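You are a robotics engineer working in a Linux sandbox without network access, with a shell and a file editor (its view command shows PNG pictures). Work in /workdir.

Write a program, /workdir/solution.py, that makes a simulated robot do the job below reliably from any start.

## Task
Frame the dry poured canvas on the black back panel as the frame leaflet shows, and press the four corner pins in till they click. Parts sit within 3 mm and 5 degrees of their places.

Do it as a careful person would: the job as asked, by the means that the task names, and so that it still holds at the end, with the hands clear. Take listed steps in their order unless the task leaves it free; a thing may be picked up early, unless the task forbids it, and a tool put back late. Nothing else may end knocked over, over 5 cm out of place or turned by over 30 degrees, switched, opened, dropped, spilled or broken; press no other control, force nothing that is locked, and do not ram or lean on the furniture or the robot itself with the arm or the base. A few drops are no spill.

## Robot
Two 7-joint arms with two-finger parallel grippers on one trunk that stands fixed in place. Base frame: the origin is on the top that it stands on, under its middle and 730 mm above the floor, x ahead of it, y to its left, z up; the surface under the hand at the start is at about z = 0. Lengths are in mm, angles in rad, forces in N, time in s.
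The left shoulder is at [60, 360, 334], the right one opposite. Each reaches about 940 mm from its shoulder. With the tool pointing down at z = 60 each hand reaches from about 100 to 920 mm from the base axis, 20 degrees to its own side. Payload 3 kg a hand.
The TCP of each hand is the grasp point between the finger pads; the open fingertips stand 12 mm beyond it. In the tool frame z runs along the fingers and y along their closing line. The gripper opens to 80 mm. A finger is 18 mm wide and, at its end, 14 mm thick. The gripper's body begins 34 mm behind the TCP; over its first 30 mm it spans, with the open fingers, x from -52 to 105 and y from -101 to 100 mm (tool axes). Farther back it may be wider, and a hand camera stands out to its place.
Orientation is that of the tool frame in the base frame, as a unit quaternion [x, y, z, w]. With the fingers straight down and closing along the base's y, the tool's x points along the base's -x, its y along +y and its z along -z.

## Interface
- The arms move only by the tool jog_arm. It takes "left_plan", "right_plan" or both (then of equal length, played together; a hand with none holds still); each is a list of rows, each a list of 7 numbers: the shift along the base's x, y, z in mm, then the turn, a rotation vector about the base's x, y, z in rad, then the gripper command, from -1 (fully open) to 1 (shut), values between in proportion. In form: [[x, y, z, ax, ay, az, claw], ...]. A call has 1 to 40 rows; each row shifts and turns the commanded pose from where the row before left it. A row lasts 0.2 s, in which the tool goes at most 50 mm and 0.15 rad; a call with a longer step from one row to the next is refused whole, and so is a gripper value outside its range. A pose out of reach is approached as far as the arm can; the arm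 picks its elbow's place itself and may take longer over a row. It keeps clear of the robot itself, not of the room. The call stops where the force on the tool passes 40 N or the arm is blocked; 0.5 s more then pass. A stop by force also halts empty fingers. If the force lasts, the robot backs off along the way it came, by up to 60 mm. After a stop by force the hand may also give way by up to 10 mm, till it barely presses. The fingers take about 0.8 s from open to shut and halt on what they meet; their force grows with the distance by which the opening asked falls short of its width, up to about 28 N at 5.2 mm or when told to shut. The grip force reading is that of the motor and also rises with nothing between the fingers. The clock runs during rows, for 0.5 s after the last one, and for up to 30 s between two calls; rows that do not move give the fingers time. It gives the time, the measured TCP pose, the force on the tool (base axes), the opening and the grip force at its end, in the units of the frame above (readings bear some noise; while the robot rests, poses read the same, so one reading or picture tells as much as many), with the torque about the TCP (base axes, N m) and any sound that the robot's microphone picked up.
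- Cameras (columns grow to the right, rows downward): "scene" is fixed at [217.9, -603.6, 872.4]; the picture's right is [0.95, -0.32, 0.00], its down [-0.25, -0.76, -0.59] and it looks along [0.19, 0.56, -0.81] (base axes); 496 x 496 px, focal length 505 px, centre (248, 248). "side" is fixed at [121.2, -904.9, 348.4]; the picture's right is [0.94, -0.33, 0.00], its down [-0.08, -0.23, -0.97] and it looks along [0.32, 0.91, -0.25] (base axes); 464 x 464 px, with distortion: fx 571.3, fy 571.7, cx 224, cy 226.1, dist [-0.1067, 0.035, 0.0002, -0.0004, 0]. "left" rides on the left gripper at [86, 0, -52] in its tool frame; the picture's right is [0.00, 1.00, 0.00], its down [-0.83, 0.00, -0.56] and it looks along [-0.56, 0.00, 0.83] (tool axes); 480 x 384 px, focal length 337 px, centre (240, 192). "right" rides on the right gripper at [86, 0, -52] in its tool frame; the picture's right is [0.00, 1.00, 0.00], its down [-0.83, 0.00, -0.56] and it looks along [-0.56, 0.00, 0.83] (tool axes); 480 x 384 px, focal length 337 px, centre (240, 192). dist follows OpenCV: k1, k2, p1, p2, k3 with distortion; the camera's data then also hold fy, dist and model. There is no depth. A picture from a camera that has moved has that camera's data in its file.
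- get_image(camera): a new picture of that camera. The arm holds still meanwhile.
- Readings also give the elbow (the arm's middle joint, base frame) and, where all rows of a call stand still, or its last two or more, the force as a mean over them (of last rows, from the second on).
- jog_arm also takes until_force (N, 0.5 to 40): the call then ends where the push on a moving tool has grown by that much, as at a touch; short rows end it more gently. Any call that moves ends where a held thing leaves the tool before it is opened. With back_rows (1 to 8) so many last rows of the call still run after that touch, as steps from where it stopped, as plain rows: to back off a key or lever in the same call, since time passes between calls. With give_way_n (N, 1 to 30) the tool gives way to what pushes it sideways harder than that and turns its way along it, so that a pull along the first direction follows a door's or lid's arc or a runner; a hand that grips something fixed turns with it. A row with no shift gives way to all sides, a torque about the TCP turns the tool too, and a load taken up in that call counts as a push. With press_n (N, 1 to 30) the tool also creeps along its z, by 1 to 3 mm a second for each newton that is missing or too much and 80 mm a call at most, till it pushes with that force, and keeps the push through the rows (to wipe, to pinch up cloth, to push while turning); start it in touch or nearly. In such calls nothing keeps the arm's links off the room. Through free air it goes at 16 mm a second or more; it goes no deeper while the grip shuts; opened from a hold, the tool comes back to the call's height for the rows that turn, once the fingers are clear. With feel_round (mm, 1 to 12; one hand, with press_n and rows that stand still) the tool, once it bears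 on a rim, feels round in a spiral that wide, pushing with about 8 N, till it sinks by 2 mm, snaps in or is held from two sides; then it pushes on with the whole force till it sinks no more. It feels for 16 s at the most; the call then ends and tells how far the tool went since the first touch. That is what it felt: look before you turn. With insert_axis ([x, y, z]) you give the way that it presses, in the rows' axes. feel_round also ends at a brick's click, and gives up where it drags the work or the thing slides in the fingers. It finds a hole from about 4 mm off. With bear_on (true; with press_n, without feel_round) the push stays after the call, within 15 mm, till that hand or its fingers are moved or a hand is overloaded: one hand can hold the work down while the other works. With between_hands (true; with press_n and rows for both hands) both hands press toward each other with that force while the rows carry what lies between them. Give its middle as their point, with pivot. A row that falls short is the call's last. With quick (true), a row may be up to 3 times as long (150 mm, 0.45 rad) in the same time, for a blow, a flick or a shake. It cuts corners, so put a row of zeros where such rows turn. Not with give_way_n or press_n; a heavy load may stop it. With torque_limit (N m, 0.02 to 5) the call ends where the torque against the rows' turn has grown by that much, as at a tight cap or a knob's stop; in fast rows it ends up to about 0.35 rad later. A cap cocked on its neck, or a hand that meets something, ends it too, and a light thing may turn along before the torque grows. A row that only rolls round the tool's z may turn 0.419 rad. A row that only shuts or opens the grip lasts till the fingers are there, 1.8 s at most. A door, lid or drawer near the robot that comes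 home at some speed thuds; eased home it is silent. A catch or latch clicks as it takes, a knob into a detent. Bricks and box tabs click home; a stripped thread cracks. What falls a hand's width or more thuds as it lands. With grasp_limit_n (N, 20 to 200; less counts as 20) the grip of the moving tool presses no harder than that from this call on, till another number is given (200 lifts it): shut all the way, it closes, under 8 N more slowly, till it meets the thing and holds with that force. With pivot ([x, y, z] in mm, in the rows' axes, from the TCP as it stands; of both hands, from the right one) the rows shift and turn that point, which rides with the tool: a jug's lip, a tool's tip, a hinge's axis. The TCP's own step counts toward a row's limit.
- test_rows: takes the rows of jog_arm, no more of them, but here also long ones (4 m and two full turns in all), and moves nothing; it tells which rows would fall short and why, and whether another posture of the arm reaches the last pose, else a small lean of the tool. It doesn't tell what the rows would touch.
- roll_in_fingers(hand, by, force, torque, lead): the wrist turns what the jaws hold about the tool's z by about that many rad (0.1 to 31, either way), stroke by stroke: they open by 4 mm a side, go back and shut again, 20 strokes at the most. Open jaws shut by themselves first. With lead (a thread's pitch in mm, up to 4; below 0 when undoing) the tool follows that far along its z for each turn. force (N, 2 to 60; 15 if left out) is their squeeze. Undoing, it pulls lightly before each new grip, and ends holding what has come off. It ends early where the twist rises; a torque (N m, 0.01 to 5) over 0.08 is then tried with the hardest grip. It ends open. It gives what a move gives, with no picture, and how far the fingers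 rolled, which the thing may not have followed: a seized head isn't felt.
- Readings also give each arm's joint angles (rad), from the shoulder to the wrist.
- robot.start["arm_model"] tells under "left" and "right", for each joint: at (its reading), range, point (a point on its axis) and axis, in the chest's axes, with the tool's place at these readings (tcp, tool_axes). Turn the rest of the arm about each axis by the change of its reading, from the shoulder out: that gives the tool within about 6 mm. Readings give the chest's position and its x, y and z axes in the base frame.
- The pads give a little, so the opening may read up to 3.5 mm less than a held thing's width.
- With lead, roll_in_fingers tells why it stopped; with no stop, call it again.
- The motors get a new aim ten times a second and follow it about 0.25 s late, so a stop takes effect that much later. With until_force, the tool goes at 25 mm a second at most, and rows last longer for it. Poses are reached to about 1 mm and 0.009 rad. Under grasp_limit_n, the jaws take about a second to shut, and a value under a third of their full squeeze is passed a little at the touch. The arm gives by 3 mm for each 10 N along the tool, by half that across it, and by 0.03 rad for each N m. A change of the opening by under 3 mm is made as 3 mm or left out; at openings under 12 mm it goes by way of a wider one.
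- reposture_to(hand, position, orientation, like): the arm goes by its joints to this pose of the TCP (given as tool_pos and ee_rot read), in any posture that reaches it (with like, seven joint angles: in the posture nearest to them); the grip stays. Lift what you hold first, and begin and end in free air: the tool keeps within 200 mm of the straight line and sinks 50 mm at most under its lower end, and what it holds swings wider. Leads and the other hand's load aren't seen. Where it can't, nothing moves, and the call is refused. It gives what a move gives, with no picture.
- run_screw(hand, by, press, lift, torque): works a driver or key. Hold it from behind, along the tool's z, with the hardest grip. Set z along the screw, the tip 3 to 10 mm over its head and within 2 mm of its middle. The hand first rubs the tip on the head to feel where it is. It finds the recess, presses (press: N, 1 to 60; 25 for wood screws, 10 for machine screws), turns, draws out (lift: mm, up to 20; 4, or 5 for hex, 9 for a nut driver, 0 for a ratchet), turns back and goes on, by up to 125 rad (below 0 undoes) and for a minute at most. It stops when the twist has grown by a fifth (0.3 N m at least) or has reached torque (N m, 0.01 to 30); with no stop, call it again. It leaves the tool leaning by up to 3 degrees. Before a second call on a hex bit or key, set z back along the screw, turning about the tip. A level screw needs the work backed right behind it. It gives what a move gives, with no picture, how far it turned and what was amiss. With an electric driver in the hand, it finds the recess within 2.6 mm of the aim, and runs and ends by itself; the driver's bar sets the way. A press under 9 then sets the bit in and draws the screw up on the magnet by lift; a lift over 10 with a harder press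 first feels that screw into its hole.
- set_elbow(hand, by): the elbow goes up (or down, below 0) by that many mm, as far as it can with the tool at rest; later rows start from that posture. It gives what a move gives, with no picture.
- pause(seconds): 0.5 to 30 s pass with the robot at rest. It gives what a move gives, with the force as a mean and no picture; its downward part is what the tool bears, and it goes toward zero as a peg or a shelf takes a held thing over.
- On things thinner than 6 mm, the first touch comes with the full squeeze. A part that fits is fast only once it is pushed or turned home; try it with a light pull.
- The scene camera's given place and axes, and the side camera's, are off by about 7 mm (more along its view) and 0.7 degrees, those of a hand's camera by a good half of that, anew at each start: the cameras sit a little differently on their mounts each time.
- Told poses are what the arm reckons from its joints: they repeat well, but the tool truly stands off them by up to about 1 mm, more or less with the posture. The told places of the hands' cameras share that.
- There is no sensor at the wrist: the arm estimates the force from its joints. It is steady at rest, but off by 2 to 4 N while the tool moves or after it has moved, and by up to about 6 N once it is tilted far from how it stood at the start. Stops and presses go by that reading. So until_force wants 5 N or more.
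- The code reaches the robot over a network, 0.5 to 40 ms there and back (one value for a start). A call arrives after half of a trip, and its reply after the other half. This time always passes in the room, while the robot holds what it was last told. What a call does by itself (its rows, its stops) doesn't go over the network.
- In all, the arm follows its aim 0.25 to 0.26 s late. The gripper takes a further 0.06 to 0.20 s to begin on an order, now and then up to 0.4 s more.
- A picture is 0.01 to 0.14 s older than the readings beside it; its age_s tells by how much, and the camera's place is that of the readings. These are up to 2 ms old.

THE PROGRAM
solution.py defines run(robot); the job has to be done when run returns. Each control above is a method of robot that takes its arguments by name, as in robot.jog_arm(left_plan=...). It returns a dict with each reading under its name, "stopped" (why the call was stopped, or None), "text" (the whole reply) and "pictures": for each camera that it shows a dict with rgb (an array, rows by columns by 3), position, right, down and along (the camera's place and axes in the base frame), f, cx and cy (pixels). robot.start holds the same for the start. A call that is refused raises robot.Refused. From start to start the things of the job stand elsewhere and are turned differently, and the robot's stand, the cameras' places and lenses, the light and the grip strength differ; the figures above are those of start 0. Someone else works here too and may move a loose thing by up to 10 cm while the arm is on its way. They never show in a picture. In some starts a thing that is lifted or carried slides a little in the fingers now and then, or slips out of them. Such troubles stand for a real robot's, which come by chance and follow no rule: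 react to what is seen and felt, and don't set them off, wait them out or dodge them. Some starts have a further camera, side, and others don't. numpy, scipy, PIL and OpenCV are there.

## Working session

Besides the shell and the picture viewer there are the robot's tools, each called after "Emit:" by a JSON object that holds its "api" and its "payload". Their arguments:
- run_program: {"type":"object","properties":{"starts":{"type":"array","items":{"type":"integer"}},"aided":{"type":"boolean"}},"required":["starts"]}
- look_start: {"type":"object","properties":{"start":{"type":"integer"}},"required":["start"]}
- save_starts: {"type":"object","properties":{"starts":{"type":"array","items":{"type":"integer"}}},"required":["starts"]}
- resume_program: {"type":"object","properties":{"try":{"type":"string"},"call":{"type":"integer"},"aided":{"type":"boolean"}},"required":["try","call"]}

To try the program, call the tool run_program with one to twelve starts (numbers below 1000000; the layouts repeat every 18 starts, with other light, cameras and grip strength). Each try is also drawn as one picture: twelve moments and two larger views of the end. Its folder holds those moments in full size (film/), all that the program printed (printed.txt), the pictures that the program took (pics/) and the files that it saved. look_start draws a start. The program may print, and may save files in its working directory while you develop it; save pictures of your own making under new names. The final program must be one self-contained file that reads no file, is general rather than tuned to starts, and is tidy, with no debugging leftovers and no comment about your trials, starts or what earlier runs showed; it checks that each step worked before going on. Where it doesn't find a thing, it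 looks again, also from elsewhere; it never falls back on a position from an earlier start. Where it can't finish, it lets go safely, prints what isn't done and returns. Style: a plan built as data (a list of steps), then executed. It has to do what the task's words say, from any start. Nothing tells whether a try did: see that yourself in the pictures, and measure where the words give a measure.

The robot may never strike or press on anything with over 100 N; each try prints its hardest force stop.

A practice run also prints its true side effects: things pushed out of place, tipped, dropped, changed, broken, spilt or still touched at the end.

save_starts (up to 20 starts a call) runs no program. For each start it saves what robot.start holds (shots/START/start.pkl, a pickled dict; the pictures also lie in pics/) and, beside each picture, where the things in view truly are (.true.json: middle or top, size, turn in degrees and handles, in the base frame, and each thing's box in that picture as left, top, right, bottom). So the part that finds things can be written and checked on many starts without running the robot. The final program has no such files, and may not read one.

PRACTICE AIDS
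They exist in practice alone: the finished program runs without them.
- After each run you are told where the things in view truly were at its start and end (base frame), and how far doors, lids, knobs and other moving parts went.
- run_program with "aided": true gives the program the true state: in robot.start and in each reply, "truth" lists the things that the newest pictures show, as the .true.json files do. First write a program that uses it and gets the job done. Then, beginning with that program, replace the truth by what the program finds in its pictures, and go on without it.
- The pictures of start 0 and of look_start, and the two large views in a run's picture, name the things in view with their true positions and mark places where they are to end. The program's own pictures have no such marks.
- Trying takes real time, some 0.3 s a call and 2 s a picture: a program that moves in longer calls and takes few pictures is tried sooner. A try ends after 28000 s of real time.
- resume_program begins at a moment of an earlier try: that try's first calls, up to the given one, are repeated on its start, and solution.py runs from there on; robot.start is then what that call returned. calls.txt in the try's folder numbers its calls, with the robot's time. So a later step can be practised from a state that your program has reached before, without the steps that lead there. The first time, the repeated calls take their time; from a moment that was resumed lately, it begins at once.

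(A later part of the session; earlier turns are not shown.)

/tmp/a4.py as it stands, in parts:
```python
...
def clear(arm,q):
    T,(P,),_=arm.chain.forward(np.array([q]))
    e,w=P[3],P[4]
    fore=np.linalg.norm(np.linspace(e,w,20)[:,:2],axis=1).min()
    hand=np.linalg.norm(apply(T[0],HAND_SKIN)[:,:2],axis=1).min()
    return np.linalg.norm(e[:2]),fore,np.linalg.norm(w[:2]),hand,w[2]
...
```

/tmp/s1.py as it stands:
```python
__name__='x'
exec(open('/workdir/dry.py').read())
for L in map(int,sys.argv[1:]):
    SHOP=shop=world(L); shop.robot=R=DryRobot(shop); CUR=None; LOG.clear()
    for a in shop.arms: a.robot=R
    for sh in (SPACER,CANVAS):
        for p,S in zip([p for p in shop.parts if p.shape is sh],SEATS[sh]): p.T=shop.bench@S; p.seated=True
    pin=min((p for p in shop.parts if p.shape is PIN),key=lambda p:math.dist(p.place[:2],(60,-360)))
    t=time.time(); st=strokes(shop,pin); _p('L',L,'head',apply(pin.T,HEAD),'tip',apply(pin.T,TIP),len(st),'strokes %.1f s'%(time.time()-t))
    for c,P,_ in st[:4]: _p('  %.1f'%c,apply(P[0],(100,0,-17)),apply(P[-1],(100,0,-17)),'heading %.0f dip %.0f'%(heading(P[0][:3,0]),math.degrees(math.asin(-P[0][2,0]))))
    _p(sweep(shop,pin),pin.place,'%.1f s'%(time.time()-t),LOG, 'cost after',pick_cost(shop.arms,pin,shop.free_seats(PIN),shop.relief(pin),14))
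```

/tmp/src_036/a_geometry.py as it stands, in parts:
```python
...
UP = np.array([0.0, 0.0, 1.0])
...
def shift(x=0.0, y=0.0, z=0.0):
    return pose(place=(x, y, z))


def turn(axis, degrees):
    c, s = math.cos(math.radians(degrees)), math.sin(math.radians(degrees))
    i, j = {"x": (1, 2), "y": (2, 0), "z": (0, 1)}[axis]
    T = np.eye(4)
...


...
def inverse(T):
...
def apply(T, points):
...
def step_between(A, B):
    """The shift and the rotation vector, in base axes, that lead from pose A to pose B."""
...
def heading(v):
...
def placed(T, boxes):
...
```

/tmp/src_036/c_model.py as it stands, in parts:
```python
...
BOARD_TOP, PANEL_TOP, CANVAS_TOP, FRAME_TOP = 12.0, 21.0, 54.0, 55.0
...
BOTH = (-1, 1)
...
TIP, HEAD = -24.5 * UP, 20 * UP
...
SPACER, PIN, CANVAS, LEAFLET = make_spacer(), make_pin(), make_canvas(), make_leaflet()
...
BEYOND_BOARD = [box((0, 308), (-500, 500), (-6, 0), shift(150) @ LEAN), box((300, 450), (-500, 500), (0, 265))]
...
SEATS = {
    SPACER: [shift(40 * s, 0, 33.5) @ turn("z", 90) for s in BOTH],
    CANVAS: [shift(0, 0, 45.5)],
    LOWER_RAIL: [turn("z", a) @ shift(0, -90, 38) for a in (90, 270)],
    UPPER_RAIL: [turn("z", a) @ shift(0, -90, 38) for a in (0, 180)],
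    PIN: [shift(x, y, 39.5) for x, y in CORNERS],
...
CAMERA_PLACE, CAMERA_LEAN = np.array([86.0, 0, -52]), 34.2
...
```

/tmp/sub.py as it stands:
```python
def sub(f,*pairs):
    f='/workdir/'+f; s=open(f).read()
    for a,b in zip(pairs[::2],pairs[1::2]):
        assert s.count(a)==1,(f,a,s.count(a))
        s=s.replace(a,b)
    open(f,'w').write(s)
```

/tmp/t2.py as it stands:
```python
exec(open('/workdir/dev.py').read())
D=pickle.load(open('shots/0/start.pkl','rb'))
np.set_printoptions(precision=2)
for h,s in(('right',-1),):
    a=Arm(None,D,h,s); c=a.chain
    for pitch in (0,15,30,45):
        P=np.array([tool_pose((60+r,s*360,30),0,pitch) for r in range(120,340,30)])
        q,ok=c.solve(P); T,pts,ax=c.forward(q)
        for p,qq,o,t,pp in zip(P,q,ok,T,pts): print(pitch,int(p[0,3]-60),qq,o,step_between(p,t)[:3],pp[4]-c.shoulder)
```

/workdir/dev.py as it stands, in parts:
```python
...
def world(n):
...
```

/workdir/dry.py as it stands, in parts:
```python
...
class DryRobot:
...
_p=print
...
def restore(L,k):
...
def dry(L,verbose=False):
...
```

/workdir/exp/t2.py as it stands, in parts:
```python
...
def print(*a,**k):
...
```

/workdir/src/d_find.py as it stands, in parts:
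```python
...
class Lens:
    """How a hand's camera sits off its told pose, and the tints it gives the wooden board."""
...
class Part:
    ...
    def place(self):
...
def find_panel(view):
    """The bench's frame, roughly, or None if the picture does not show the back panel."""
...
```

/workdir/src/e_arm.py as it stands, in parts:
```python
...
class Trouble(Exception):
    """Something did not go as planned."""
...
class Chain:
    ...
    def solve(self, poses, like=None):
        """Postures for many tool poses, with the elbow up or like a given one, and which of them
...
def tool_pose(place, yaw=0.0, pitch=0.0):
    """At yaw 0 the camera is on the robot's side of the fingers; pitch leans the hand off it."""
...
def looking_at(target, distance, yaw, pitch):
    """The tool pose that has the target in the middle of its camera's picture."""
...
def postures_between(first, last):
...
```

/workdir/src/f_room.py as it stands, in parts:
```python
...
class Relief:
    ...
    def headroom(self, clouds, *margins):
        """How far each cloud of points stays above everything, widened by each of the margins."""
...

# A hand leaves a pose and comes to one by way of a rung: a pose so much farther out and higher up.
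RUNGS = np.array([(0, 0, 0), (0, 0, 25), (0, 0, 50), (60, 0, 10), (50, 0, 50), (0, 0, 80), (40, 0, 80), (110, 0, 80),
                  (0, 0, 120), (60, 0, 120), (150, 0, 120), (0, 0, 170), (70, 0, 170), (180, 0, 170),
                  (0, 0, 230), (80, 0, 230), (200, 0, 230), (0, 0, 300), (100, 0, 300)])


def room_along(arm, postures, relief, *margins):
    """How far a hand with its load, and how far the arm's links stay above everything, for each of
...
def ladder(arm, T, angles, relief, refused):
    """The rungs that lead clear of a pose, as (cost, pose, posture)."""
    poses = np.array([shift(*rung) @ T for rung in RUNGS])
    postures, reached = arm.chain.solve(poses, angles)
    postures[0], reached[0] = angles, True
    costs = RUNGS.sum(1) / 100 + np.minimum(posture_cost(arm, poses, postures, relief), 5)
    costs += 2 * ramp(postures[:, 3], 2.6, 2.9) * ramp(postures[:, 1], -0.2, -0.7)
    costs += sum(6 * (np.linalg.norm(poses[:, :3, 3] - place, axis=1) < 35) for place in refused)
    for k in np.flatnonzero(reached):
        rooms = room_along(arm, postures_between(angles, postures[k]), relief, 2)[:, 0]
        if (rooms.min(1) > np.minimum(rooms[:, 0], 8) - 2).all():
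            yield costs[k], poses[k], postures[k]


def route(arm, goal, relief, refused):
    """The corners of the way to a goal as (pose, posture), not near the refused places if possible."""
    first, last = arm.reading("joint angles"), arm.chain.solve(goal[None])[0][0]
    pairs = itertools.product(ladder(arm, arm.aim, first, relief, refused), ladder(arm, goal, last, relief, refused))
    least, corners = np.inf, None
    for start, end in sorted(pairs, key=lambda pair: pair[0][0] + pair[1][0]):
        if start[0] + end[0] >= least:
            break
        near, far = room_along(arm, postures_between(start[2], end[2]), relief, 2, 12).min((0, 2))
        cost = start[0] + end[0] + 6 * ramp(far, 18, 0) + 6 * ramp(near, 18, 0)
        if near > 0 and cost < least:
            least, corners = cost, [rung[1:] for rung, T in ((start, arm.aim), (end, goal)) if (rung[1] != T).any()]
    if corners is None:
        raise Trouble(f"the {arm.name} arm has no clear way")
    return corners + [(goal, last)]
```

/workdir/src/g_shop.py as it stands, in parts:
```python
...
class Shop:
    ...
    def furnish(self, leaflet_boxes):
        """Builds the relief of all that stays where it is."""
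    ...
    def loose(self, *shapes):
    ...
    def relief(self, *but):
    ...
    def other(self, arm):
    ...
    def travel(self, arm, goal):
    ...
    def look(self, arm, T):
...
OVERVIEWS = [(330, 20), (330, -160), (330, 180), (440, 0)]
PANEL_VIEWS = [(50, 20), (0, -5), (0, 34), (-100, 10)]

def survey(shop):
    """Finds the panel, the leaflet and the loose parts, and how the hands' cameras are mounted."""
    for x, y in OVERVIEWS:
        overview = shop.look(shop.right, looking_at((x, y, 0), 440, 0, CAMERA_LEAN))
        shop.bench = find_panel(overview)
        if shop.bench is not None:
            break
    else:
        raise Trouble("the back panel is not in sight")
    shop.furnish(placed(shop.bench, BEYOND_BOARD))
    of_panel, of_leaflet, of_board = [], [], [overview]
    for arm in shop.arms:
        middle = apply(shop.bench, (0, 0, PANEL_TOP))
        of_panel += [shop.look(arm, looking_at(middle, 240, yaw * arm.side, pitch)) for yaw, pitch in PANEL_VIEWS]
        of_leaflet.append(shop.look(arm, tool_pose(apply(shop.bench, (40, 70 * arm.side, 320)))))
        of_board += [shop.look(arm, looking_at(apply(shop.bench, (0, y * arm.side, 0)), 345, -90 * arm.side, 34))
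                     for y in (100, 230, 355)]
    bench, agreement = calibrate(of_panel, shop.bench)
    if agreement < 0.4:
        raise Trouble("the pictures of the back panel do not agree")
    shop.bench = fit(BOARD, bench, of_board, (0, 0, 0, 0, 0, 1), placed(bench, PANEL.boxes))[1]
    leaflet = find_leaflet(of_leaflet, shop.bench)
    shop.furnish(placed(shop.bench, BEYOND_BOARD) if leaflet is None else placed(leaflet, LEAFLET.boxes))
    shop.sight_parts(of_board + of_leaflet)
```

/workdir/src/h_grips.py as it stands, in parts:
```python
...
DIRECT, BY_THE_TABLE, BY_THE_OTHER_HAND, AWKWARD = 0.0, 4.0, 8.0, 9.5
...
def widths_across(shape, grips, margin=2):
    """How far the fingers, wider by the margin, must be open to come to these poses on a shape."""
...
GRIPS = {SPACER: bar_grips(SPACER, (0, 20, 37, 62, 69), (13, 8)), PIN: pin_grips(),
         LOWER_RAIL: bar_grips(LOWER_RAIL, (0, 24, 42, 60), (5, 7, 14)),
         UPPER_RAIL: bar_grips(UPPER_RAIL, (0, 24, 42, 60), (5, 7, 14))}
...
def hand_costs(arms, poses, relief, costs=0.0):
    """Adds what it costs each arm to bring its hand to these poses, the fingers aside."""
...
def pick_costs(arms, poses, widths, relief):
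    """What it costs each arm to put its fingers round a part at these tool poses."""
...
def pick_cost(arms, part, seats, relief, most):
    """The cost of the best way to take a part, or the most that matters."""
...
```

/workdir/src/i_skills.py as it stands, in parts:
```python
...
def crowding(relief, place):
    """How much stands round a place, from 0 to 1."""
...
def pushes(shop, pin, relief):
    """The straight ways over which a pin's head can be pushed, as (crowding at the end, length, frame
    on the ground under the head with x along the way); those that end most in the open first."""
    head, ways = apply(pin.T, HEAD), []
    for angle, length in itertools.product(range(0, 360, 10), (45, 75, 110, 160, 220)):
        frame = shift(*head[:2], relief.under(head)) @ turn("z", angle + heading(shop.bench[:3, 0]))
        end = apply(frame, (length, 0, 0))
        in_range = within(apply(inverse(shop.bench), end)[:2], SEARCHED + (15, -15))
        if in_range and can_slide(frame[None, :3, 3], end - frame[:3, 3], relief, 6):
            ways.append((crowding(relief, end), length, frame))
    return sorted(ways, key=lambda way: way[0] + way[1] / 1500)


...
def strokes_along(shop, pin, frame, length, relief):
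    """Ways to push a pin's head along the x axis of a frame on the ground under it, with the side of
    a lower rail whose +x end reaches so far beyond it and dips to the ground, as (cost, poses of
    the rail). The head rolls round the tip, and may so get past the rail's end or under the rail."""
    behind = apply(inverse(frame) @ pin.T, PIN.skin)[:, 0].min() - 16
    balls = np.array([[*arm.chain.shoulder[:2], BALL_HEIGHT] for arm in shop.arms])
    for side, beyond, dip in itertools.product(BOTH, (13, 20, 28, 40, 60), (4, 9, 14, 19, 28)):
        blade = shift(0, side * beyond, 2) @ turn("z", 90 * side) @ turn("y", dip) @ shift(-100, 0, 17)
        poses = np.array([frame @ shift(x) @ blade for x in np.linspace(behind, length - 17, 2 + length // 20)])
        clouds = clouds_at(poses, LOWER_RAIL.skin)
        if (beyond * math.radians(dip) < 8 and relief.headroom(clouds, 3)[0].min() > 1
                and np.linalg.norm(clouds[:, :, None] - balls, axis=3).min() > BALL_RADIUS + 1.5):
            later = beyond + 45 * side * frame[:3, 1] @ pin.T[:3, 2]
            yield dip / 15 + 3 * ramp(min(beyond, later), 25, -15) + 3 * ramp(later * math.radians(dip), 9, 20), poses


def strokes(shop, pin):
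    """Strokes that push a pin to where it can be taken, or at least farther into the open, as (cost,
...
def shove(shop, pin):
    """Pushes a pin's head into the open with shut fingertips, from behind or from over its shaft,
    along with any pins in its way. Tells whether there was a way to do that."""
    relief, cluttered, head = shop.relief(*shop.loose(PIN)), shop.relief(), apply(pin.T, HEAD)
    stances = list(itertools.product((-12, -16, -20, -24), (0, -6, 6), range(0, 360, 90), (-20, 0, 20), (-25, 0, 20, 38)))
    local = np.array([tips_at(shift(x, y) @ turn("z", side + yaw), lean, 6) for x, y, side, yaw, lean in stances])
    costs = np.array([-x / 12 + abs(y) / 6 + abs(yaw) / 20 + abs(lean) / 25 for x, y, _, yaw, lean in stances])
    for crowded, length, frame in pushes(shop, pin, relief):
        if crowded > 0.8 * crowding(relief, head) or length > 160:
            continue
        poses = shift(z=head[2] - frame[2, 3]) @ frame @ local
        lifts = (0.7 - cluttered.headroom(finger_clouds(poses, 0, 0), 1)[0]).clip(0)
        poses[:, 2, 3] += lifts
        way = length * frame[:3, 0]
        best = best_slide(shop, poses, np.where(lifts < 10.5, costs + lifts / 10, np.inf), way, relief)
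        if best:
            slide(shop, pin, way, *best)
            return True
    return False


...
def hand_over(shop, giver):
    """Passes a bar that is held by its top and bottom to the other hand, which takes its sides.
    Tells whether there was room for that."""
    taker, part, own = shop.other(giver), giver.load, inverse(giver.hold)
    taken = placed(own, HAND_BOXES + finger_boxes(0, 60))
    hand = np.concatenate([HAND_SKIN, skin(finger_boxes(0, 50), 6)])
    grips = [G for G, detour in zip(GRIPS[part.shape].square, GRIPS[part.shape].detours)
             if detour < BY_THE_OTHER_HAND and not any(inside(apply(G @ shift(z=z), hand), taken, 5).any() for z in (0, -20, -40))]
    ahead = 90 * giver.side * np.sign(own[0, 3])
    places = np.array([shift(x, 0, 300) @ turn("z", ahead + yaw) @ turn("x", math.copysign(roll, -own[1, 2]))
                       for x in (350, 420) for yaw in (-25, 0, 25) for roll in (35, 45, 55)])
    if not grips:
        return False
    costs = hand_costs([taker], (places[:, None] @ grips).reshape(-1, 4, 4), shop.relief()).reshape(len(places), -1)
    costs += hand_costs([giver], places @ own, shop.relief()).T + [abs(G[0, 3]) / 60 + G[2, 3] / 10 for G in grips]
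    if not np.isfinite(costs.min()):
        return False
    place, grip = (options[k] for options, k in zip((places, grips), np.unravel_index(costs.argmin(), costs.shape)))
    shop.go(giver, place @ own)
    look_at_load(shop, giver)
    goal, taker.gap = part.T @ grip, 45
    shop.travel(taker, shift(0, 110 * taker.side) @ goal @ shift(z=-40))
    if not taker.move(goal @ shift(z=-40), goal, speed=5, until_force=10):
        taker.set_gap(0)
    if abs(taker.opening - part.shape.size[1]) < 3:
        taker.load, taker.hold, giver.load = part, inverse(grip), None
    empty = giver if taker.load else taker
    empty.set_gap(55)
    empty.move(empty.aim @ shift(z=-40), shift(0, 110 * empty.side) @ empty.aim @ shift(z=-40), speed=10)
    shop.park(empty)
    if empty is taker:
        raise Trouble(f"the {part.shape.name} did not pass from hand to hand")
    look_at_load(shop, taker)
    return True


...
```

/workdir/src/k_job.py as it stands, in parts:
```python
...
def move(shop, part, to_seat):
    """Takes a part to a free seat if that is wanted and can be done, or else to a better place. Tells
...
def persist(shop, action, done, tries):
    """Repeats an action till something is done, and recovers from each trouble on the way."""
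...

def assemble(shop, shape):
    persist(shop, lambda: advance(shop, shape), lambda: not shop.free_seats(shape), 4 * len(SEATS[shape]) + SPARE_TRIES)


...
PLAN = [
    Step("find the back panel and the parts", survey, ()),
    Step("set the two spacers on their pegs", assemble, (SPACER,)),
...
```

```bash
cd /workdir && cat > /tmp/e3.py <<'E'
exec(open('/tmp/sub.py').read())
sub('src/f_room.py','''# A hand leaves a pose and comes to one by way of a rung: a pose so much farther out and higher up.
RUNGS = np.array([(0, 0, 0), (0, 0, 25), (0, 0, 50), (60, 0, 10), (50, 0, 50), (0, 0, 80), (40, 0, 80), (110, 0, 80),
                  (0, 0, 120), (60, 0, 120), (150, 0, 120), (0, 0, 170), (70, 0, 170), (180, 0, 170),
                  (0, 0, 230), (80, 0, 230), (200, 0, 230), (0, 0, 300), (100, 0, 300)])
''','''# A hand leaves a pose and comes to one by way of a rung: a pose so much farther out, farther to the
# arm's own side and higher up.
RUNGS = np.array([(0, 0, 0), (0, 0, 25), (0, 0, 50), (60, 0, 10), (50, 0, 50), (0, 0, 80), (40, 0, 80),
                  (110, 0, 80), (0, 0, 120), (60, 0, 120), (150, 0, 120), (0, 0, 170), (70, 0, 170),
                  (180, 0, 170), (0, 0, 230), (80, 0, 230), (200, 0, 230), (0, 0, 300), (100, 0, 300),
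                  (0, 120, 120), (0, 250, 230)])
''',
'poses = np.array([shift(*rung) @ T for rung in RUNGS])','poses = np.array([shift(x, y * arm.side, z) @ T for x, y, z in RUNGS])',
'''        near, far = room_along(arm, postures_between(start[2], end[2]), relief, 2, 12).min((0, 2))
''','''        hand, links = room_along(arm, postures_between(start[2], end[2]), relief, 2, 12)
        links[:, np.logical_and.accumulate(links[0] <= 0)] = 1
        near, far = np.minimum(hand, links).min(1)
''',
'''not near the refused places if possible."""''','''not near the refused places if possible.
    An elbow that is too near to something already may move out of there."""''')
sub('src/i_skills.py','''    places = np.array([shift(x, 0, 300) @ turn("z", ahead + yaw) @ turn("x", math.copysign(roll, -own[1, 2]))
                       for x in (350, 420) for yaw in (-25, 0, 25) for roll in (35, 45, 55)])
    if not grips:
        return False
    costs = hand_costs([taker], (places[:, None] @ grips).reshape(-1, 4, 4), shop.relief()).reshape(len(places), -1)
    costs += hand_costs([giver], places @ own, shop.relief()).T + [abs(G[0, 3]) / 60 + G[2, 3] / 10 for G in grips]
''','''    places = np.array([shift(x, y, 300) @ turn("z", ahead + yaw) @ turn("x", math.copysign(roll, -own[1, 2]))
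                       for x in (350, 420) for y in (-70, 0, 70) for yaw in (-25, 0, 25) for roll in (35, 45, 55)])
    if not grips:
        return False

    def aside(arm, T):
        return shift(0, 110 * arm.side) @ T @ shift(z=-40)

    def costs_for(arm, poses):
        return hand_costs([arm], aside(arm, poses), relief, hand_costs([arm], poses, relief)[0]).reshape(len(places), -1)

    costs = costs_for(taker, (places[:, None] @ grips).reshape(-1, 4, 4)) + costs_for(giver, places @ own)
    costs += [abs(G[0, 3]) / 60 + G[2, 3] / 10 for G in grips]
''',
'''    taker, part, own = shop.other(giver), giver.load, inverse(giver.hold)
''','''    taker, part, own, relief = shop.other(giver), giver.load, inverse(giver.hold), shop.relief()
''',
'shop.travel(taker, shift(0, 110 * taker.side) @ goal @ shift(z=-40))','shop.travel(taker, aside(taker, goal))',
'empty.move(empty.aim @ shift(z=-40), shift(0, 110 * empty.side) @ empty.aim @ shift(z=-40), speed=10)','empty.move(empty.aim @ shift(z=-40), aside(empty, empty.aim), speed=10)')
E
python3 /tmp/e3.py; cat > /tmp/sv.py <<'E'
exec(open('/workdir/dev.py').read())
for L in range(18):
    shop=world(L); rel=shop.ground; out=[]
    for arm in shop.arms:
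        middle = apply(shop.bench, (0, 0, PANEL_TOP))
        P=[looking_at(middle, 240, yaw * arm.side, pitch) for yaw, pitch in PANEL_VIEWS]+[tool_pose(apply(shop.bench, (40, 70 * arm.side, 320)))]+[looking_at(apply(shop.bench, (0, y * arm.side, 0)), 345, -90 * arm.side, 34) for y in (100, 230, 355)]
        out.append(hand_costs([arm],np.array(P),rel)[0])
    print(L,shop.bench[:2,3].round(),'%.0f'%heading(shop.bench[:3,0]),*out)
E
python3 /tmp/sv.py
```

```text
0 [352. -52.] 0 [0.  0.  0.1 0.  0.  0.1 0.1 0.7] [0.1 0.1 0.2 0.1 0.  0.1 0.1 0.1]
1 [353. -52.] -0 [0.  0.  0.1 0.  0.  0.1 0.1 0.7] [0.1 0.1 0.2 0.1 0.  0.1 0.1 0.1]
2 [303.  97.] 0 [0.2 1.6 0.3 0.2 0.1 0.2 0.1 0.1] [0.2 inf 0.1 0.1 0.  0.1 0.7 inf]
3 [353. -53.] -0 [0.  0.  0.1 0.  0.  0.1 0.1 0.7] [0.1 0.1 0.2 0.1 0.  0.1 0.1 0.1]
4 [353. -52.] -0 [0.  0.  0.1 0.  0.  0.1 0.1 0.7] [0.1 0.1 0.2 0.1 0.  0.1 0.1 0.1]
5 [353. -51.] -0 [0.  0.  0.1 0.  0.  0.1 0.1 0.7] [0.1 0.1 0.2 0.1 0.  0.1 0.1 0.1]
6 [303.  -2.] 0 [0.  0.8 0.1 0.  0.  0.1 0.1 1. ] [0.  0.8 0.1 0.  0.  0.1 0.1 1. ]
7 [303.  48.] 0 [0.1 1.5 0.2 0.1 0.  0.1 0.1 0.4] [0.  0.7 0.1 0.  0.  0.1 0.1 inf]
8 [353.  48.] 0 [0.1 0.1 0.2 0.1 0.  0.1 0.1 0.1] [0.  0.  0.1 0.  0.  0.1 0.1 0.7]
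9 [353.  49.] 0 [0.1 0.1 0.2 0.1 0.  0.1 0.1 0.1] [0.  0.  0.1 0.  0.  0.1 0.1 0.7]
10 [303.  98.] -0 [0.2 1.6 0.3 0.2 0.1 0.2 0.1 0.1] [0.2 inf 0.1 0.1 0.  0.1 0.7 inf]
11 [303.  -2.] -0 [0.  0.8 0.1 0.  0.  0.1 0.1 1. ] [0.  0.8 0.1 0.  0.  0.1 0.1 1. ]
12 [353.  98.] 0 [0.2 0.3 0.3 0.2 0.1 0.2 0.1 0.1] [0.  0.8 0.1 0.  0.  0.1 0.1 1. ]
13 [352.  -2.] 0 [0.  0.  0.1 0.  0.  0.1 0.1 0.3] [0.  0.  0.1 0.  0.  0.1 0.1 0.2]
14 [353.  48.] -0 [0.1 0.1 0.2 0.1 0.  0.1 0.1 0.1] [0.  0.  0.1 0.  0.  0.1 0.1 0.6]
15 [353. -52.] 0 [0.  0.  0.1 0.  0.  0.1 0.1 0.6] [0.1 0.1 0.2 0.1 0.  0.1 0.1 0.1]
16 [354.  48.] 0 [0.1 0.1 0.2 0.1 0.  0.1 0.1 0.1] [0.  0.  0.1 0.  0.  0.1 0.1 0.6]
17 [304. -52.] 0 [0.  0.6 0.1 0.  0.  0.1 0.1 inf] [0.1 1.5 0.2 0.1 0.  0.1 0.1 0.4]
```

```bash
cd /workdir && cat > /tmp/e4.py <<'E'
exec(open('/tmp/sub.py').read())
s=open('/workdir/src/g_shop.py').read()
a=s.index('def survey(')
s=s[:a]+'''def glance(shop, arm, place, distance, yaw, pitch):
    """A picture of a place in the bench's frame, from as near to this side as the arm gets with ease."""
    changes = np.array(list(itertools.product((0, 30, 60), (0, -20, 20), (0, -12, 12))))
    poses = np.array([looking_at(apply(shop.bench @ shift(x), place), distance, yaw + a, pitch + b) for x, a, b in changes])
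    (costs,) = hand_costs([arm], poses, shop.ground, (abs(changes) / (30, 20, 12)).sum(1))
    return shop.look(arm, poses[costs.argmin()])


def survey(shop):
    """Finds the panel, the leaflet and the loose parts, and how the hands' cameras are mounted."""
    for arm in shop.arms:
        arm.lens = Lens()
    for x, y in OVERVIEWS:
        overview = shop.look(shop.right, looking_at((x, y, 0), 440, 0, CAMERA_LEAN))
        shop.bench = find_panel(overview)
        if shop.bench is not None:
            break
    else:
        raise Trouble("the back panel is not in sight")
    shop.furnish(placed(shop.bench, BEYOND_BOARD))
    of_panel, of_leaflet, of_board = [], [], [overview]
    for arm in shop.arms:
        of_panel += [glance(shop, arm, PANEL_TOP * UP, 240, yaw * arm.side, pitch) for yaw, pitch in PANEL_VIEWS]
        of_leaflet.append(shop.look(arm, tool_pose(apply(shop.bench, (40, 70 * arm.side, 320)))))
        of_board += [glance(shop, arm, (0, y * arm.side, 0), 345, -90 * arm.side, 34) for y in (100, 230, 355)]
'''+s[s.index('    bench, agreement = calibrate'):]
open('/workdir/src/g_shop.py','w').write(s)
sub('src/k_job.py','''def assemble(shop, shape):''','''def take_stock(shop):
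    persist(shop, lambda: survey(shop), lambda: shop.parts, 4)


def assemble(shop, shape):''','parts", survey, ())','parts", take_stock, ())')
E
python3 /tmp/e4.py; cat > /tmp/sv.py <<'E'
exec(open('/workdir/dev.py').read())
for L in (2,7,10,17):
    shop=world(L); shop.look=lambda arm,T:T; out=[]
    for arm in shop.arms:
        for a in [(PANEL_TOP*UP,240,y*arm.side,p) for y,p in PANEL_VIEWS]+[((0,y*arm.side,0),345,-90*arm.side,34) for y in (100,230,355)]:
            T=glance(shop,arm,*a); N=looking_at(apply(shop.bench,a[0]),*a[1:])
            if abs(T-N).max()>0.01: print(L,arm.name,a,step_between(N,T),hand_costs([arm],T[None],shop.ground),arm.chain.solve(T[None])[0])
E
python3 /tmp/sv.py; V=1 python3 dry.py 10 0 2 5 6 7 8 9 > /tmp/d1.txt 2>&1 & V=1 python3 dry.py 1 11 13 14 15 16 17 4 > /tmp/d2.txt 2>&1 & sleep 560
```

```text
2 right (array([ 0.,  0., 21.]), 240, 0, -5) [30.8  0.   9.7  0.   0.2  0. ] [[0.2]] [[1.1 0.1 0.  2.3 0.2 0.7 1. ]]
2 left (array([ 0.,  0., 21.]), 240, 0, -5) [30.8  0.   9.7  0.   0.2  0. ] [[0.4]] [[ 0.9 -0.3  0.   2.9  0.2  0.7  0.7]]
2 left ((0, 355, 0), 345, -90, 34) [14.   2.5  0.   0.   0.   0.3] [[0.8]] [[ 0.1 -0.7 -0.   2.9 -0.5  1.3 -0.8]]
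7 right (array([ 0.,  0., 21.]), 240, 0, -5) [30.8  0.   9.7  0.   0.2  0. ] [[0.1]] [[1.1 0.  0.  2.5 0.2 0.7 0.9]]
7 left ((0, 355, 0), 345, -90, 34) [14.   2.5  0.   0.   0.   0.3] [[0.6]] [[ 0.3 -0.6 -0.   2.9 -0.5  1.3 -0.7]]
10 right (array([ 0.,  0., 21.]), 240, 0, -5) [30.8  0.   9.7  0.   0.2  0. ] [[0.2]] [[1.1 0.1 0.  2.3 0.2 0.7 1. ]]
10 left (array([ 0.,  0., 21.]), 240, 0, -5) [30.8  0.   9.7  0.   0.2  0. ] [[0.4]] [[ 0.9 -0.3  0.   2.9  0.1  0.7  0.7]]
10 left ((0, 355, 0), 345, -90, 34) [14.   2.5  0.   0.   0.   0.3] [[0.8]] [[ 0.1 -0.7 -0.   2.9 -0.5  1.3 -0.8]]
17 right ((0, -355, 0), 345, 90, 34) [14.  -2.5  0.  -0.   0.  -0.3] [[0.5]] [[ 0.3 -0.6 -0.   2.9 -0.5  1.3 -0.7]]
17 left (array([ 0.,  0., 21.]), 240, 0, -5) [30.8  0.   9.7  0.   0.2  0. ] [[0.1]] [[1.1 0.  0.  2.5 0.2 0.7 0.9]]
```

```bash
cd /workdir && sleep 575; grep -hE "^L|SLIDE|SWEEP|SAYS|Error|line |beyond" /tmp/d1.txt /tmp/d2.txt; pgrep -c python3
```

```text
L10 done picks 15 calls 623 routes 103 corners 1.52 route cpu 36 of 177
    rows beyond limits right [ 364. -271.  101.] q[ 0.2 -0.1  0.1  2.9  0.   0.3 -1.3]
    rows beyond limits left [303. 196. 111.] q[ 1.7 -0.7 -1.4  2.9 -1.2  0.7 -0.2]
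    SWEEP True [-121. -374.   16.] -> [ -47. -361.   16.]
L0 done picks 16 calls 574 routes 99 corners 1.40 route cpu 33 of 131
    rows beyond limits right [263. -79.  68.] q[ 1.2  0.1 -0.2  2.8 -0.2  0.4 -3.6]
L2 done picks 16 calls 612 routes 99 corners 1.60 route cpu 26 of 133
    rows beyond limits left [263. 136.  78.] q[ 0.9 -0.  -0.1  2.9 -0.3  0.4 -3.6]
    rows beyond limits right [ 363. -273.  101.] q[-0.7 -0.2  1.2  2.9  0.7  0.3 -1.7]
    rows beyond limits left [303. 195. 111.] q[ 1.7 -0.7 -1.5  2.9 -1.2  0.7 -0.2]
    SWEEP True [-152. -341.   13.] -> [-152. -266.   13.]
L5 done picks 15 calls 582 routes 102 corners 1.40 route cpu 35 of 172
    SWEEP True [-167. -300.    6.] -> [-167. -190.    6.]
    rows beyond limits right [264. -77.  68.] q[ 1.2  0.1 -0.3  2.8 -0.2  0.4 -3.6]
L6 done picks 17 calls 673 routes 105 corners 1.54 route cpu 45 of 197
L7 done picks 14 calls 570 routes 95 corners 1.55 route cpu 31 of 142
    rows beyond limits left [302. 146. 111.] q[ 0.7 -0.1 -0.   2.9 -0.   0.3 -0.8]
L8 done picks 16 calls 633 routes 102 corners 1.48 route cpu 34 of 145
L1 FAILED  picks 5 calls 261 routes 52 corners 1.35 route cpu 17 of 172
    SWEEP False [-172. -374.    5.] -> [-172. -374.    5.]
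    SAYS #7 Trying again: there is no way to take the pin. goals [[116.0, -523.0, 195.0], [480.0, 400.0, 600.0]]
    SAYS #8 Trying again: there is no way to take the pin. goals [[240.0, -367.0, 115.0], [480.0, 400.0, 600.0]]
    SAYS #9 Trying again: there is no way to take the pin. goals [[159.0, -507.0, 115.0], [480.0, 400.0, 600.0]]
    SAYS #10 Trying again: there is no way to take the pin. goals [[232.0, -321.0, 195.0], [480.0, 400.0, 600.0]]
L11 done picks 15 calls 647 routes 105 corners 1.52 route cpu 37 of 158
    SWEEP True [-163. -240.    5.] -> [-171. -196.    5.]
    SWEEP False [ -72. -118.   18.] -> [ -72. -118.   18.]
    SLIDE shove pin [ -72. -118.   18.] way [-74. -13.] left tips [ -36. -123.   20.] z [-0.  0. -1.] y [-1.  -0.2  0. ]
L13 done picks 14 calls 538 routes 93 corners 1.48 route cpu 25 of 105
L14 done picks 13 calls 494 routes 87 corners 1.48 route cpu 30 of 126
L15 done picks 16 calls 610 routes 104 corners 1.46 route cpu 43 of 209
    SWEEP True [-183. -268.    6.] -> [-183. -158.    6.]
    SAYS #7 Trying again: the right arm has no clear way. goals [[256.0, -79.0, 90.0], [480.0, 400.0, 600.0]]
L16 done picks 10 calls 445 routes 84 corners 1.39 route cpu 33 of 128
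L17 done picks 15 calls 569 routes 95 corners 1.52 route cpu 31 of 125
3
```

```bash
cd /workdir && grep -A14 "^L1 " /tmp/d2.txt | grep -v STATE; cat > /tmp/r1.py <<'E'
__name__='x'
exec(open('/workdir/dry.py').read())
shop=restore(1,7); B=inverse(shop.bench)
for p in shop.parts:
    if not p.seated: _p(p.shape.name,apply(B,p.place),'%.0f'%heading(p.T[:3,p.shape.long_axis]))
pin=min(shop.loose(PIN),key=lambda p:math.dist(p.place[:2],(60,-360)))
_p('head',apply(pin.T,HEAD),'tip',apply(pin.T,TIP)); rel=shop.relief(pin); _p('crowd',crowding(rel,apply(pin.T,HEAD)))
for c,l,F in pushes(shop,pin,rel):
    o=list(strokes_along(shop,pin,F,l,rel))
    if o: _p('%.3f'%c,l,round(heading(F[:3,0])),len(o),'%.1f'%pick_cost(shop.arms, Part(PIN, shift(*l*F[:3,0]) @ pin.T), [], rel, 14),end=' | ')
st=strokes(shop,pin); _p(len(st))
E
python3 /tmp/r1.py; python3 /tmp/s1.py 1
```

```text
L1 FAILED  picks 5 calls 261 routes 52 corners 1.35 route cpu 17 of 172
    PICK spacer [ -60. -281.   24.] L1.0(o0/p0 k0 d0.1)
    PICK spacer [ 58. 386.  65.] L8.8(o-37/p0 k0 d8.0)
    PICK spacer [-180.  200.   12.] L1.8(o22/p30 k0 d0.1)
    PICK pin [ 123. -138.   19.] L6.0(l0E k0 d4.0)
    PICK pin [  16. -183.   19.] L6.3(l0E k0 d4.0)
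    SWEEP False [-172. -374.    5.] -> [-172. -374.    5.]
    SAYS #7 Trying again: there is no way to take the pin. goals [[116.0, -523.0, 195.0], [480.0, 400.0, 600.0]]
upper rail [ -0.2 223.3  29.2] -0
upper rail [ -0.1 338.5  28.8] -0
lower rail [ 67.8 300.4  29.1] 3
lower rail [ 66.  155.9  29.2] 164
pin [-158.1   14.3   12.5] -2
pin [ -90.  -225.    17.4] -45
pin [-171.8 -374.2    5.4] 151
pin [120.  200.   17.4] 90
head [ 162.  -415.6    7.8] tip [ 200.8 -436.7    2.6]
crowd 0.109375
0.085 45 40 1 14.0 | 0.067 75 -100 1 14.0 | 0.088 45 -80 2 14.0 | 0.089 45 70 1 14.0 | 0.089 45 60 1 13.9 | 0.077 75 60 1 14.0 | 0.097 45 50 1 13.5 | 0.055 110 -120 1 7.6 | 0.099 45 -90 2 14.0 | 0.057 110 70 1 14.0 | 0.102 45 -100 1 14.0 | 0.083 75 70 1 11.1 | 0.083 75 80 1 14.0 | 0.027 160 80 1 8.5 | 0.086 75 -120 1 14.0 | 0.086 75 -110 1 14.0 | 0.111 45 -120 1 14.0 | 0.113 45 -110 1 14.0 | 0.117 45 -130 1 14.0 | 0.076 110 -130 1 8.3 | 0.131 45 80 1 14.0 | 0.091 110 80 1 10.2 | 0.117 75 -130 1 14.0 | 0.140 45 90 2 14.0 | 0.063 160 90 2 8.6 | 0.145 45 -140 1 14.0 | 0.105 110 90 2 13.5 | 0.132 75 -140 1 14.0 | 0.136 75 90 2 14.0 | 0.118 110 -140 1 14.0 | 0.168 45 100 1 14.0 | 8
L 1 head [ 162.  -415.6    7.8] tip [ 200.8 -436.7    2.6] 10 strokes 12.5 s
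  14.6 [ 162.7 -388.6    2. ] [ 103.9 -489.3    2. ] heading 150 dip 28
  15.6 [ 143.6 -444.4    2. ] [ 174.8 -272.6    2. ] heading 170 dip 28
  16.4 [ 134.9 -421.2    2. ] [ 175.3 -387.7    2. ] heading 130 dip 28
  16.4 [ 138.9 -429.4    2. ] [ 164.9 -384.9    2. ] heading 150 dip 28
False [ 179.5 -425.1    5.4] 27.2 s ['SWEEP False [-172. -374.    5.] -> [-172. -374.    5.]'] cost after 14
```

```bash
cd /workdir && python3 - <<'E'
exec(open('/tmp/sub.py').read())
sub('src/i_skills.py','return sorted(ways, key=lambda way: way[0] + way[1] / 1500)','return sorted(ways, key=lambda way: way[0])',
'''    for crowded, length, frame in pushes(shop, pin, relief):
        if crowded > 0.8 * crowding(relief, head) or length > 160:
            continue
        poses =''','''    ways = [way for way in pushes(shop, pin, relief) if way[0] < 0.8 * crowding(relief, head) and way[1] < 200]
    for _, length, frame in sorted(ways, key=lambda way: way[0] + way[1] / 1500):
        poses =''')
E
cat > /tmp/s2.py <<'E'
__name__='x'
exec(open('/workdir/dry.py').read())
for L in map(int,sys.argv[1:]):
    SHOP=shop=world(L); shop.robot=R=DryRobot(shop); CUR=None; LOG.clear()
    for a in shop.arms: a.robot=R
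    for sh in (SPACER,CANVAS):
        for p,S in zip([p for p in shop.parts if p.shape is sh],SEATS[sh]): p.T=shop.bench@S; p.seated=True
    pin=min((p for p in shop.parts if p.shape is PIN),key=lambda p:math.dist(p.place[:2],(60,-360)))
    t=time.time(); st=strokes(shop,pin); _p('L',L,'head',apply(pin.T,HEAD),'tip',apply(pin.T,TIP),len(st),'strokes %.1f s'%(time.time()-t))
    grips, relief = GRIPS[LOWER_RAIL], shop.relief(pin)
    grips = grips.square[(grips.detours == DIRECT) & (grips.square[:, 0, 3] < -35) & (grips.square[:, 2, 3] < 20)]
    widths = widths_across(LOWER_RAIL, grips)
    ends = [(rail, turn("z", a)) for rail in shop.loose(LOWER_RAIL) for a in (0, 180)]
    taking = np.array([pick_costs(shop.arms, rail.T @ spin @ grips, widths, shop.relief(rail)) for rail, spin in ends])
    _p('taking',taking.min(2).T)
    for c,P,w in st:
        h=np.max([hand_costs(shop.arms, T @ grips, relief) for T in P[[0, len(P) // 2, -1]]], 0)
        _p('  %.1f'%c,w[:2].round(),apply(P[0],(100,0,-17))[:2].round(),'heading %.0f dip %.0f'%(heading(P[0][:3,0]),math.degrees(math.asin(-P[0][2,0]))),h.min(1),(taking+h).min((0,2)))
E
python3 /tmp/s2.py 1; grep -hE "^L4|SLIDE" /tmp/d2.txt; grep -hE "^L9" /tmp/d1.txt
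```

```text
L 1 head [ 162.  -415.6    7.8] tip [ 200.8 -436.7    2.6] 15 strokes 14.4 s
taking [[0.5 0.5 0.2 0.2]
 [0.  0.  0.  0. ]]
  13.1 [  1. 160.] [ 149. -454.] heading 180 dip 14 [0.8 inf] [2.6 inf]
  14.6 [-55. -95.] [ 163. -389.] heading 150 dip 28 [inf inf] [inf inf]
  14.7 [  1. 160.] [ 149. -454.] heading 180 dip 19 [inf inf] [inf inf]
  15.5 [-71. -84.] [ 170. -386.] heading 140 dip 28 [inf inf] [inf inf]
  15.6 [ 29. 157.] [ 144. -444.] heading 170 dip 28 [inf inf] [inf inf]
  16.4 [35. 29.] [ 135. -421.] heading 130 dip 28 [inf inf] [inf inf]
  16.4 [23. 39.] [ 139. -429.] heading 150 dip 28 [inf inf] [inf inf]
  16.4 [16. 42.] [ 141. -434.] heading 160 dip 28 [inf inf] [inf inf]
  16.4 [-13. -74.] [ 154. -389.] heading 170 dip 28 [inf inf] [inf inf]
  16.5 [38. 65.] [ 139. -429.] heading 150 dip 28 [inf inf] [inf inf]
  16.6 [ 38. 103.] [ 141. -434.] heading 160 dip 28 [inf inf] [inf inf]
  16.6 [26. 70.] [ 141. -434.] heading 160 dip 28 [inf inf] [inf inf]
  16.6 [13. 74.] [ 144. -444.] heading 170 dip 28 [inf inf] [inf inf]
  16.6 [-38. -65.] [ 163. -389.] heading 150 dip 28 [inf inf] [inf inf]
  16.6 [-26. -70.] [ 158. -389.] heading 160 dip 28 [inf inf] [inf inf]
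    SLIDE shove pin [ -72. -118.   18.] way [-74. -13.] left tips [ -36. -123.   20.] z [-0.  0. -1.] y [-1.  -0.2  0. ]
L4 done picks 14 calls 583 routes 102 corners 1.42 route cpu 39 of 143
    SLIDE drag spacer [-158. -244.   20.] way [ 0. 20.] left tips [-177. -211.   33.] z [-0.6 -0.2 -0.8] y [-0.3  1.   0. ]
L9 done picks 13 calls 500 routes 92 corners 1.34 route cpu 32 of 148
```

```bash
cd /workdir && sed -i 's/(13, 20, 28, 40, 60), (4, 9, 14, 19, 28))/(13, 20, 28, 40, 60), (4, 8, 11, 13, 15, 17, 21, 28))/' src/i_skills.py && python3 - <<'E'
exec(open('/tmp/sub.py').read())
sub('src/i_skills.py','''    for side, beyond, dip in itertools.product(BOTH, (13, 20, 28, 40, 60), (4, 8, 11, 13, 15, 17, 21, 28)):
''','''    blades = itertools.product(BOTH, (13, 20, 28, 40, 60), (4, 8, 11, 13, 15, 17, 21, 28))
    for side, beyond, dip in (blade for blade in blades if blade[1] * math.radians(blade[2]) < 8):
''','''        if (beyond * math.radians(dip) < 8 and relief.headroom(clouds, 3)[0].min() > 1
''','''        if (relief.headroom(clouds, 3)[0].min() > 1
''')
s=open('/tmp/s2.py').read()
s=s.replace("for L in map(int,sys.argv[1:]):","rng=np.random.default_rng(int(sys.argv[1]))\nfor L in map(int,sys.argv[2:]):").replace("    t=time.time(); st","    pin.T=shift(*rng.normal(0,1.5,2))@shift(*pin.place)@turn('z',rng.normal(0,3))@shift(*-pin.place)@pin.T\n    t=time.time(); st").replace("        _p('  %.1f'%c","        if np.isfinite(h.min()): _p('  %.1f'%c").replace("    _p('taking',taking.min(2).T)\n","")
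open('/tmp/s2.py','w').write(s)
E
python3 /tmp/s2.py 1 1 1 1 > /tmp/a.txt & python3 /tmp/s2.py 2 1 1 1 > /tmp/b.txt; wait; cat /tmp/a.txt /tmp/b.txt
```

```text
L 1 head [ 162.4 -414.7    7.8] tip [ 201.6 -435.1    2.6] 19 strokes 18.4 s
  12.8 [  1. 160.] [ 149. -452.] heading 180 dip 13 [0.7 inf] [2.5 inf]
  13.0 [  8. -44.] [ 145. -393.] heading -170 dip 13 [0.8 inf] [2.7 inf]
  13.5 [  1. 160.] [ 149. -452.] heading 180 dip 15 [0.9 inf] [2.7 inf]
  13.6 [  8. -44.] [ 145. -393.] heading -170 dip 15 [ 1. inf] [2.9 inf]
L 1 head [ 159.9 -414.6    7.8] tip [ 199.2 -434.9    2.6] 17 strokes 12.6 s
  13.0 [  1. 160.] [ 147. -452.] heading 180 dip 13 [0.7 inf] [2.6 inf]
  13.7 [  1. 160.] [ 147. -452.] heading 180 dip 15 [0.9 inf] [2.8 inf]
L 1 head [ 161.1 -415.1    7.8] tip [ 200.3 -435.5    2.6] 19 strokes 14.7 s
  13.0 [  1. 160.] [ 148. -453.] heading 180 dip 13 [0.7 inf] [2.5 inf]
  13.0 [  8. -44.] [ 144. -393.] heading -170 dip 13 [0.8 inf] [2.7 inf]
  13.6 [  1. 160.] [ 148. -453.] heading 180 dip 15 [0.9 inf] [2.8 inf]
L 1 head [ 162.5 -416.     7.8] tip [ 200.9 -438.     2.6] 17 strokes 16.5 s
  12.7 [  1. 160.] [ 149. -455.] heading 180 dip 13 [0.7 inf] [2.5 inf]
  13.4 [  1. 160.] [ 149. -455.] heading 180 dip 15 [0.9 inf] [2.7 inf]
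L 1 head [ 157.8 -414.     7.8] tip [ 197.8 -432.7    2.6] 18 strokes 13.4 s
  12.7 [ -0. -45.] [ 145. -389.] heading 180 dip 11 [0.5 inf] [2.4 inf]
  13.3 [  1. 160.] [ 145. -450.] heading 180 dip 13 [0.7 inf] [2.6 inf]
  13.4 [ -0. -45.] [ 145. -389.] heading 180 dip 13 [0.7 inf] [2.6 inf]
  14.0 [ -0. -45.] [ 145. -389.] heading 180 dip 15 [0.9 inf] [2.8 inf]
L 1 head [ 161.4 -414.7    7.8] tip [ 200.5 -435.3    2.6] 17 strokes 13.5 s
  12.9 [  1. 160.] [ 148. -452.] heading 180 dip 13 [0.7 inf] [2.5 inf]
  13.5 [  1. 160.] [ 148. -452.] heading 180 dip 15 [0.9 inf] [2.8 inf]
```

```bash
cd /workdir && ./mk.sh && python3 -c "import ast;ast.parse(open('solution.py').read())" && df -h /workdir | tail -1
```

```text
/dev/vda        252G  5.7G   76G   7% /
```

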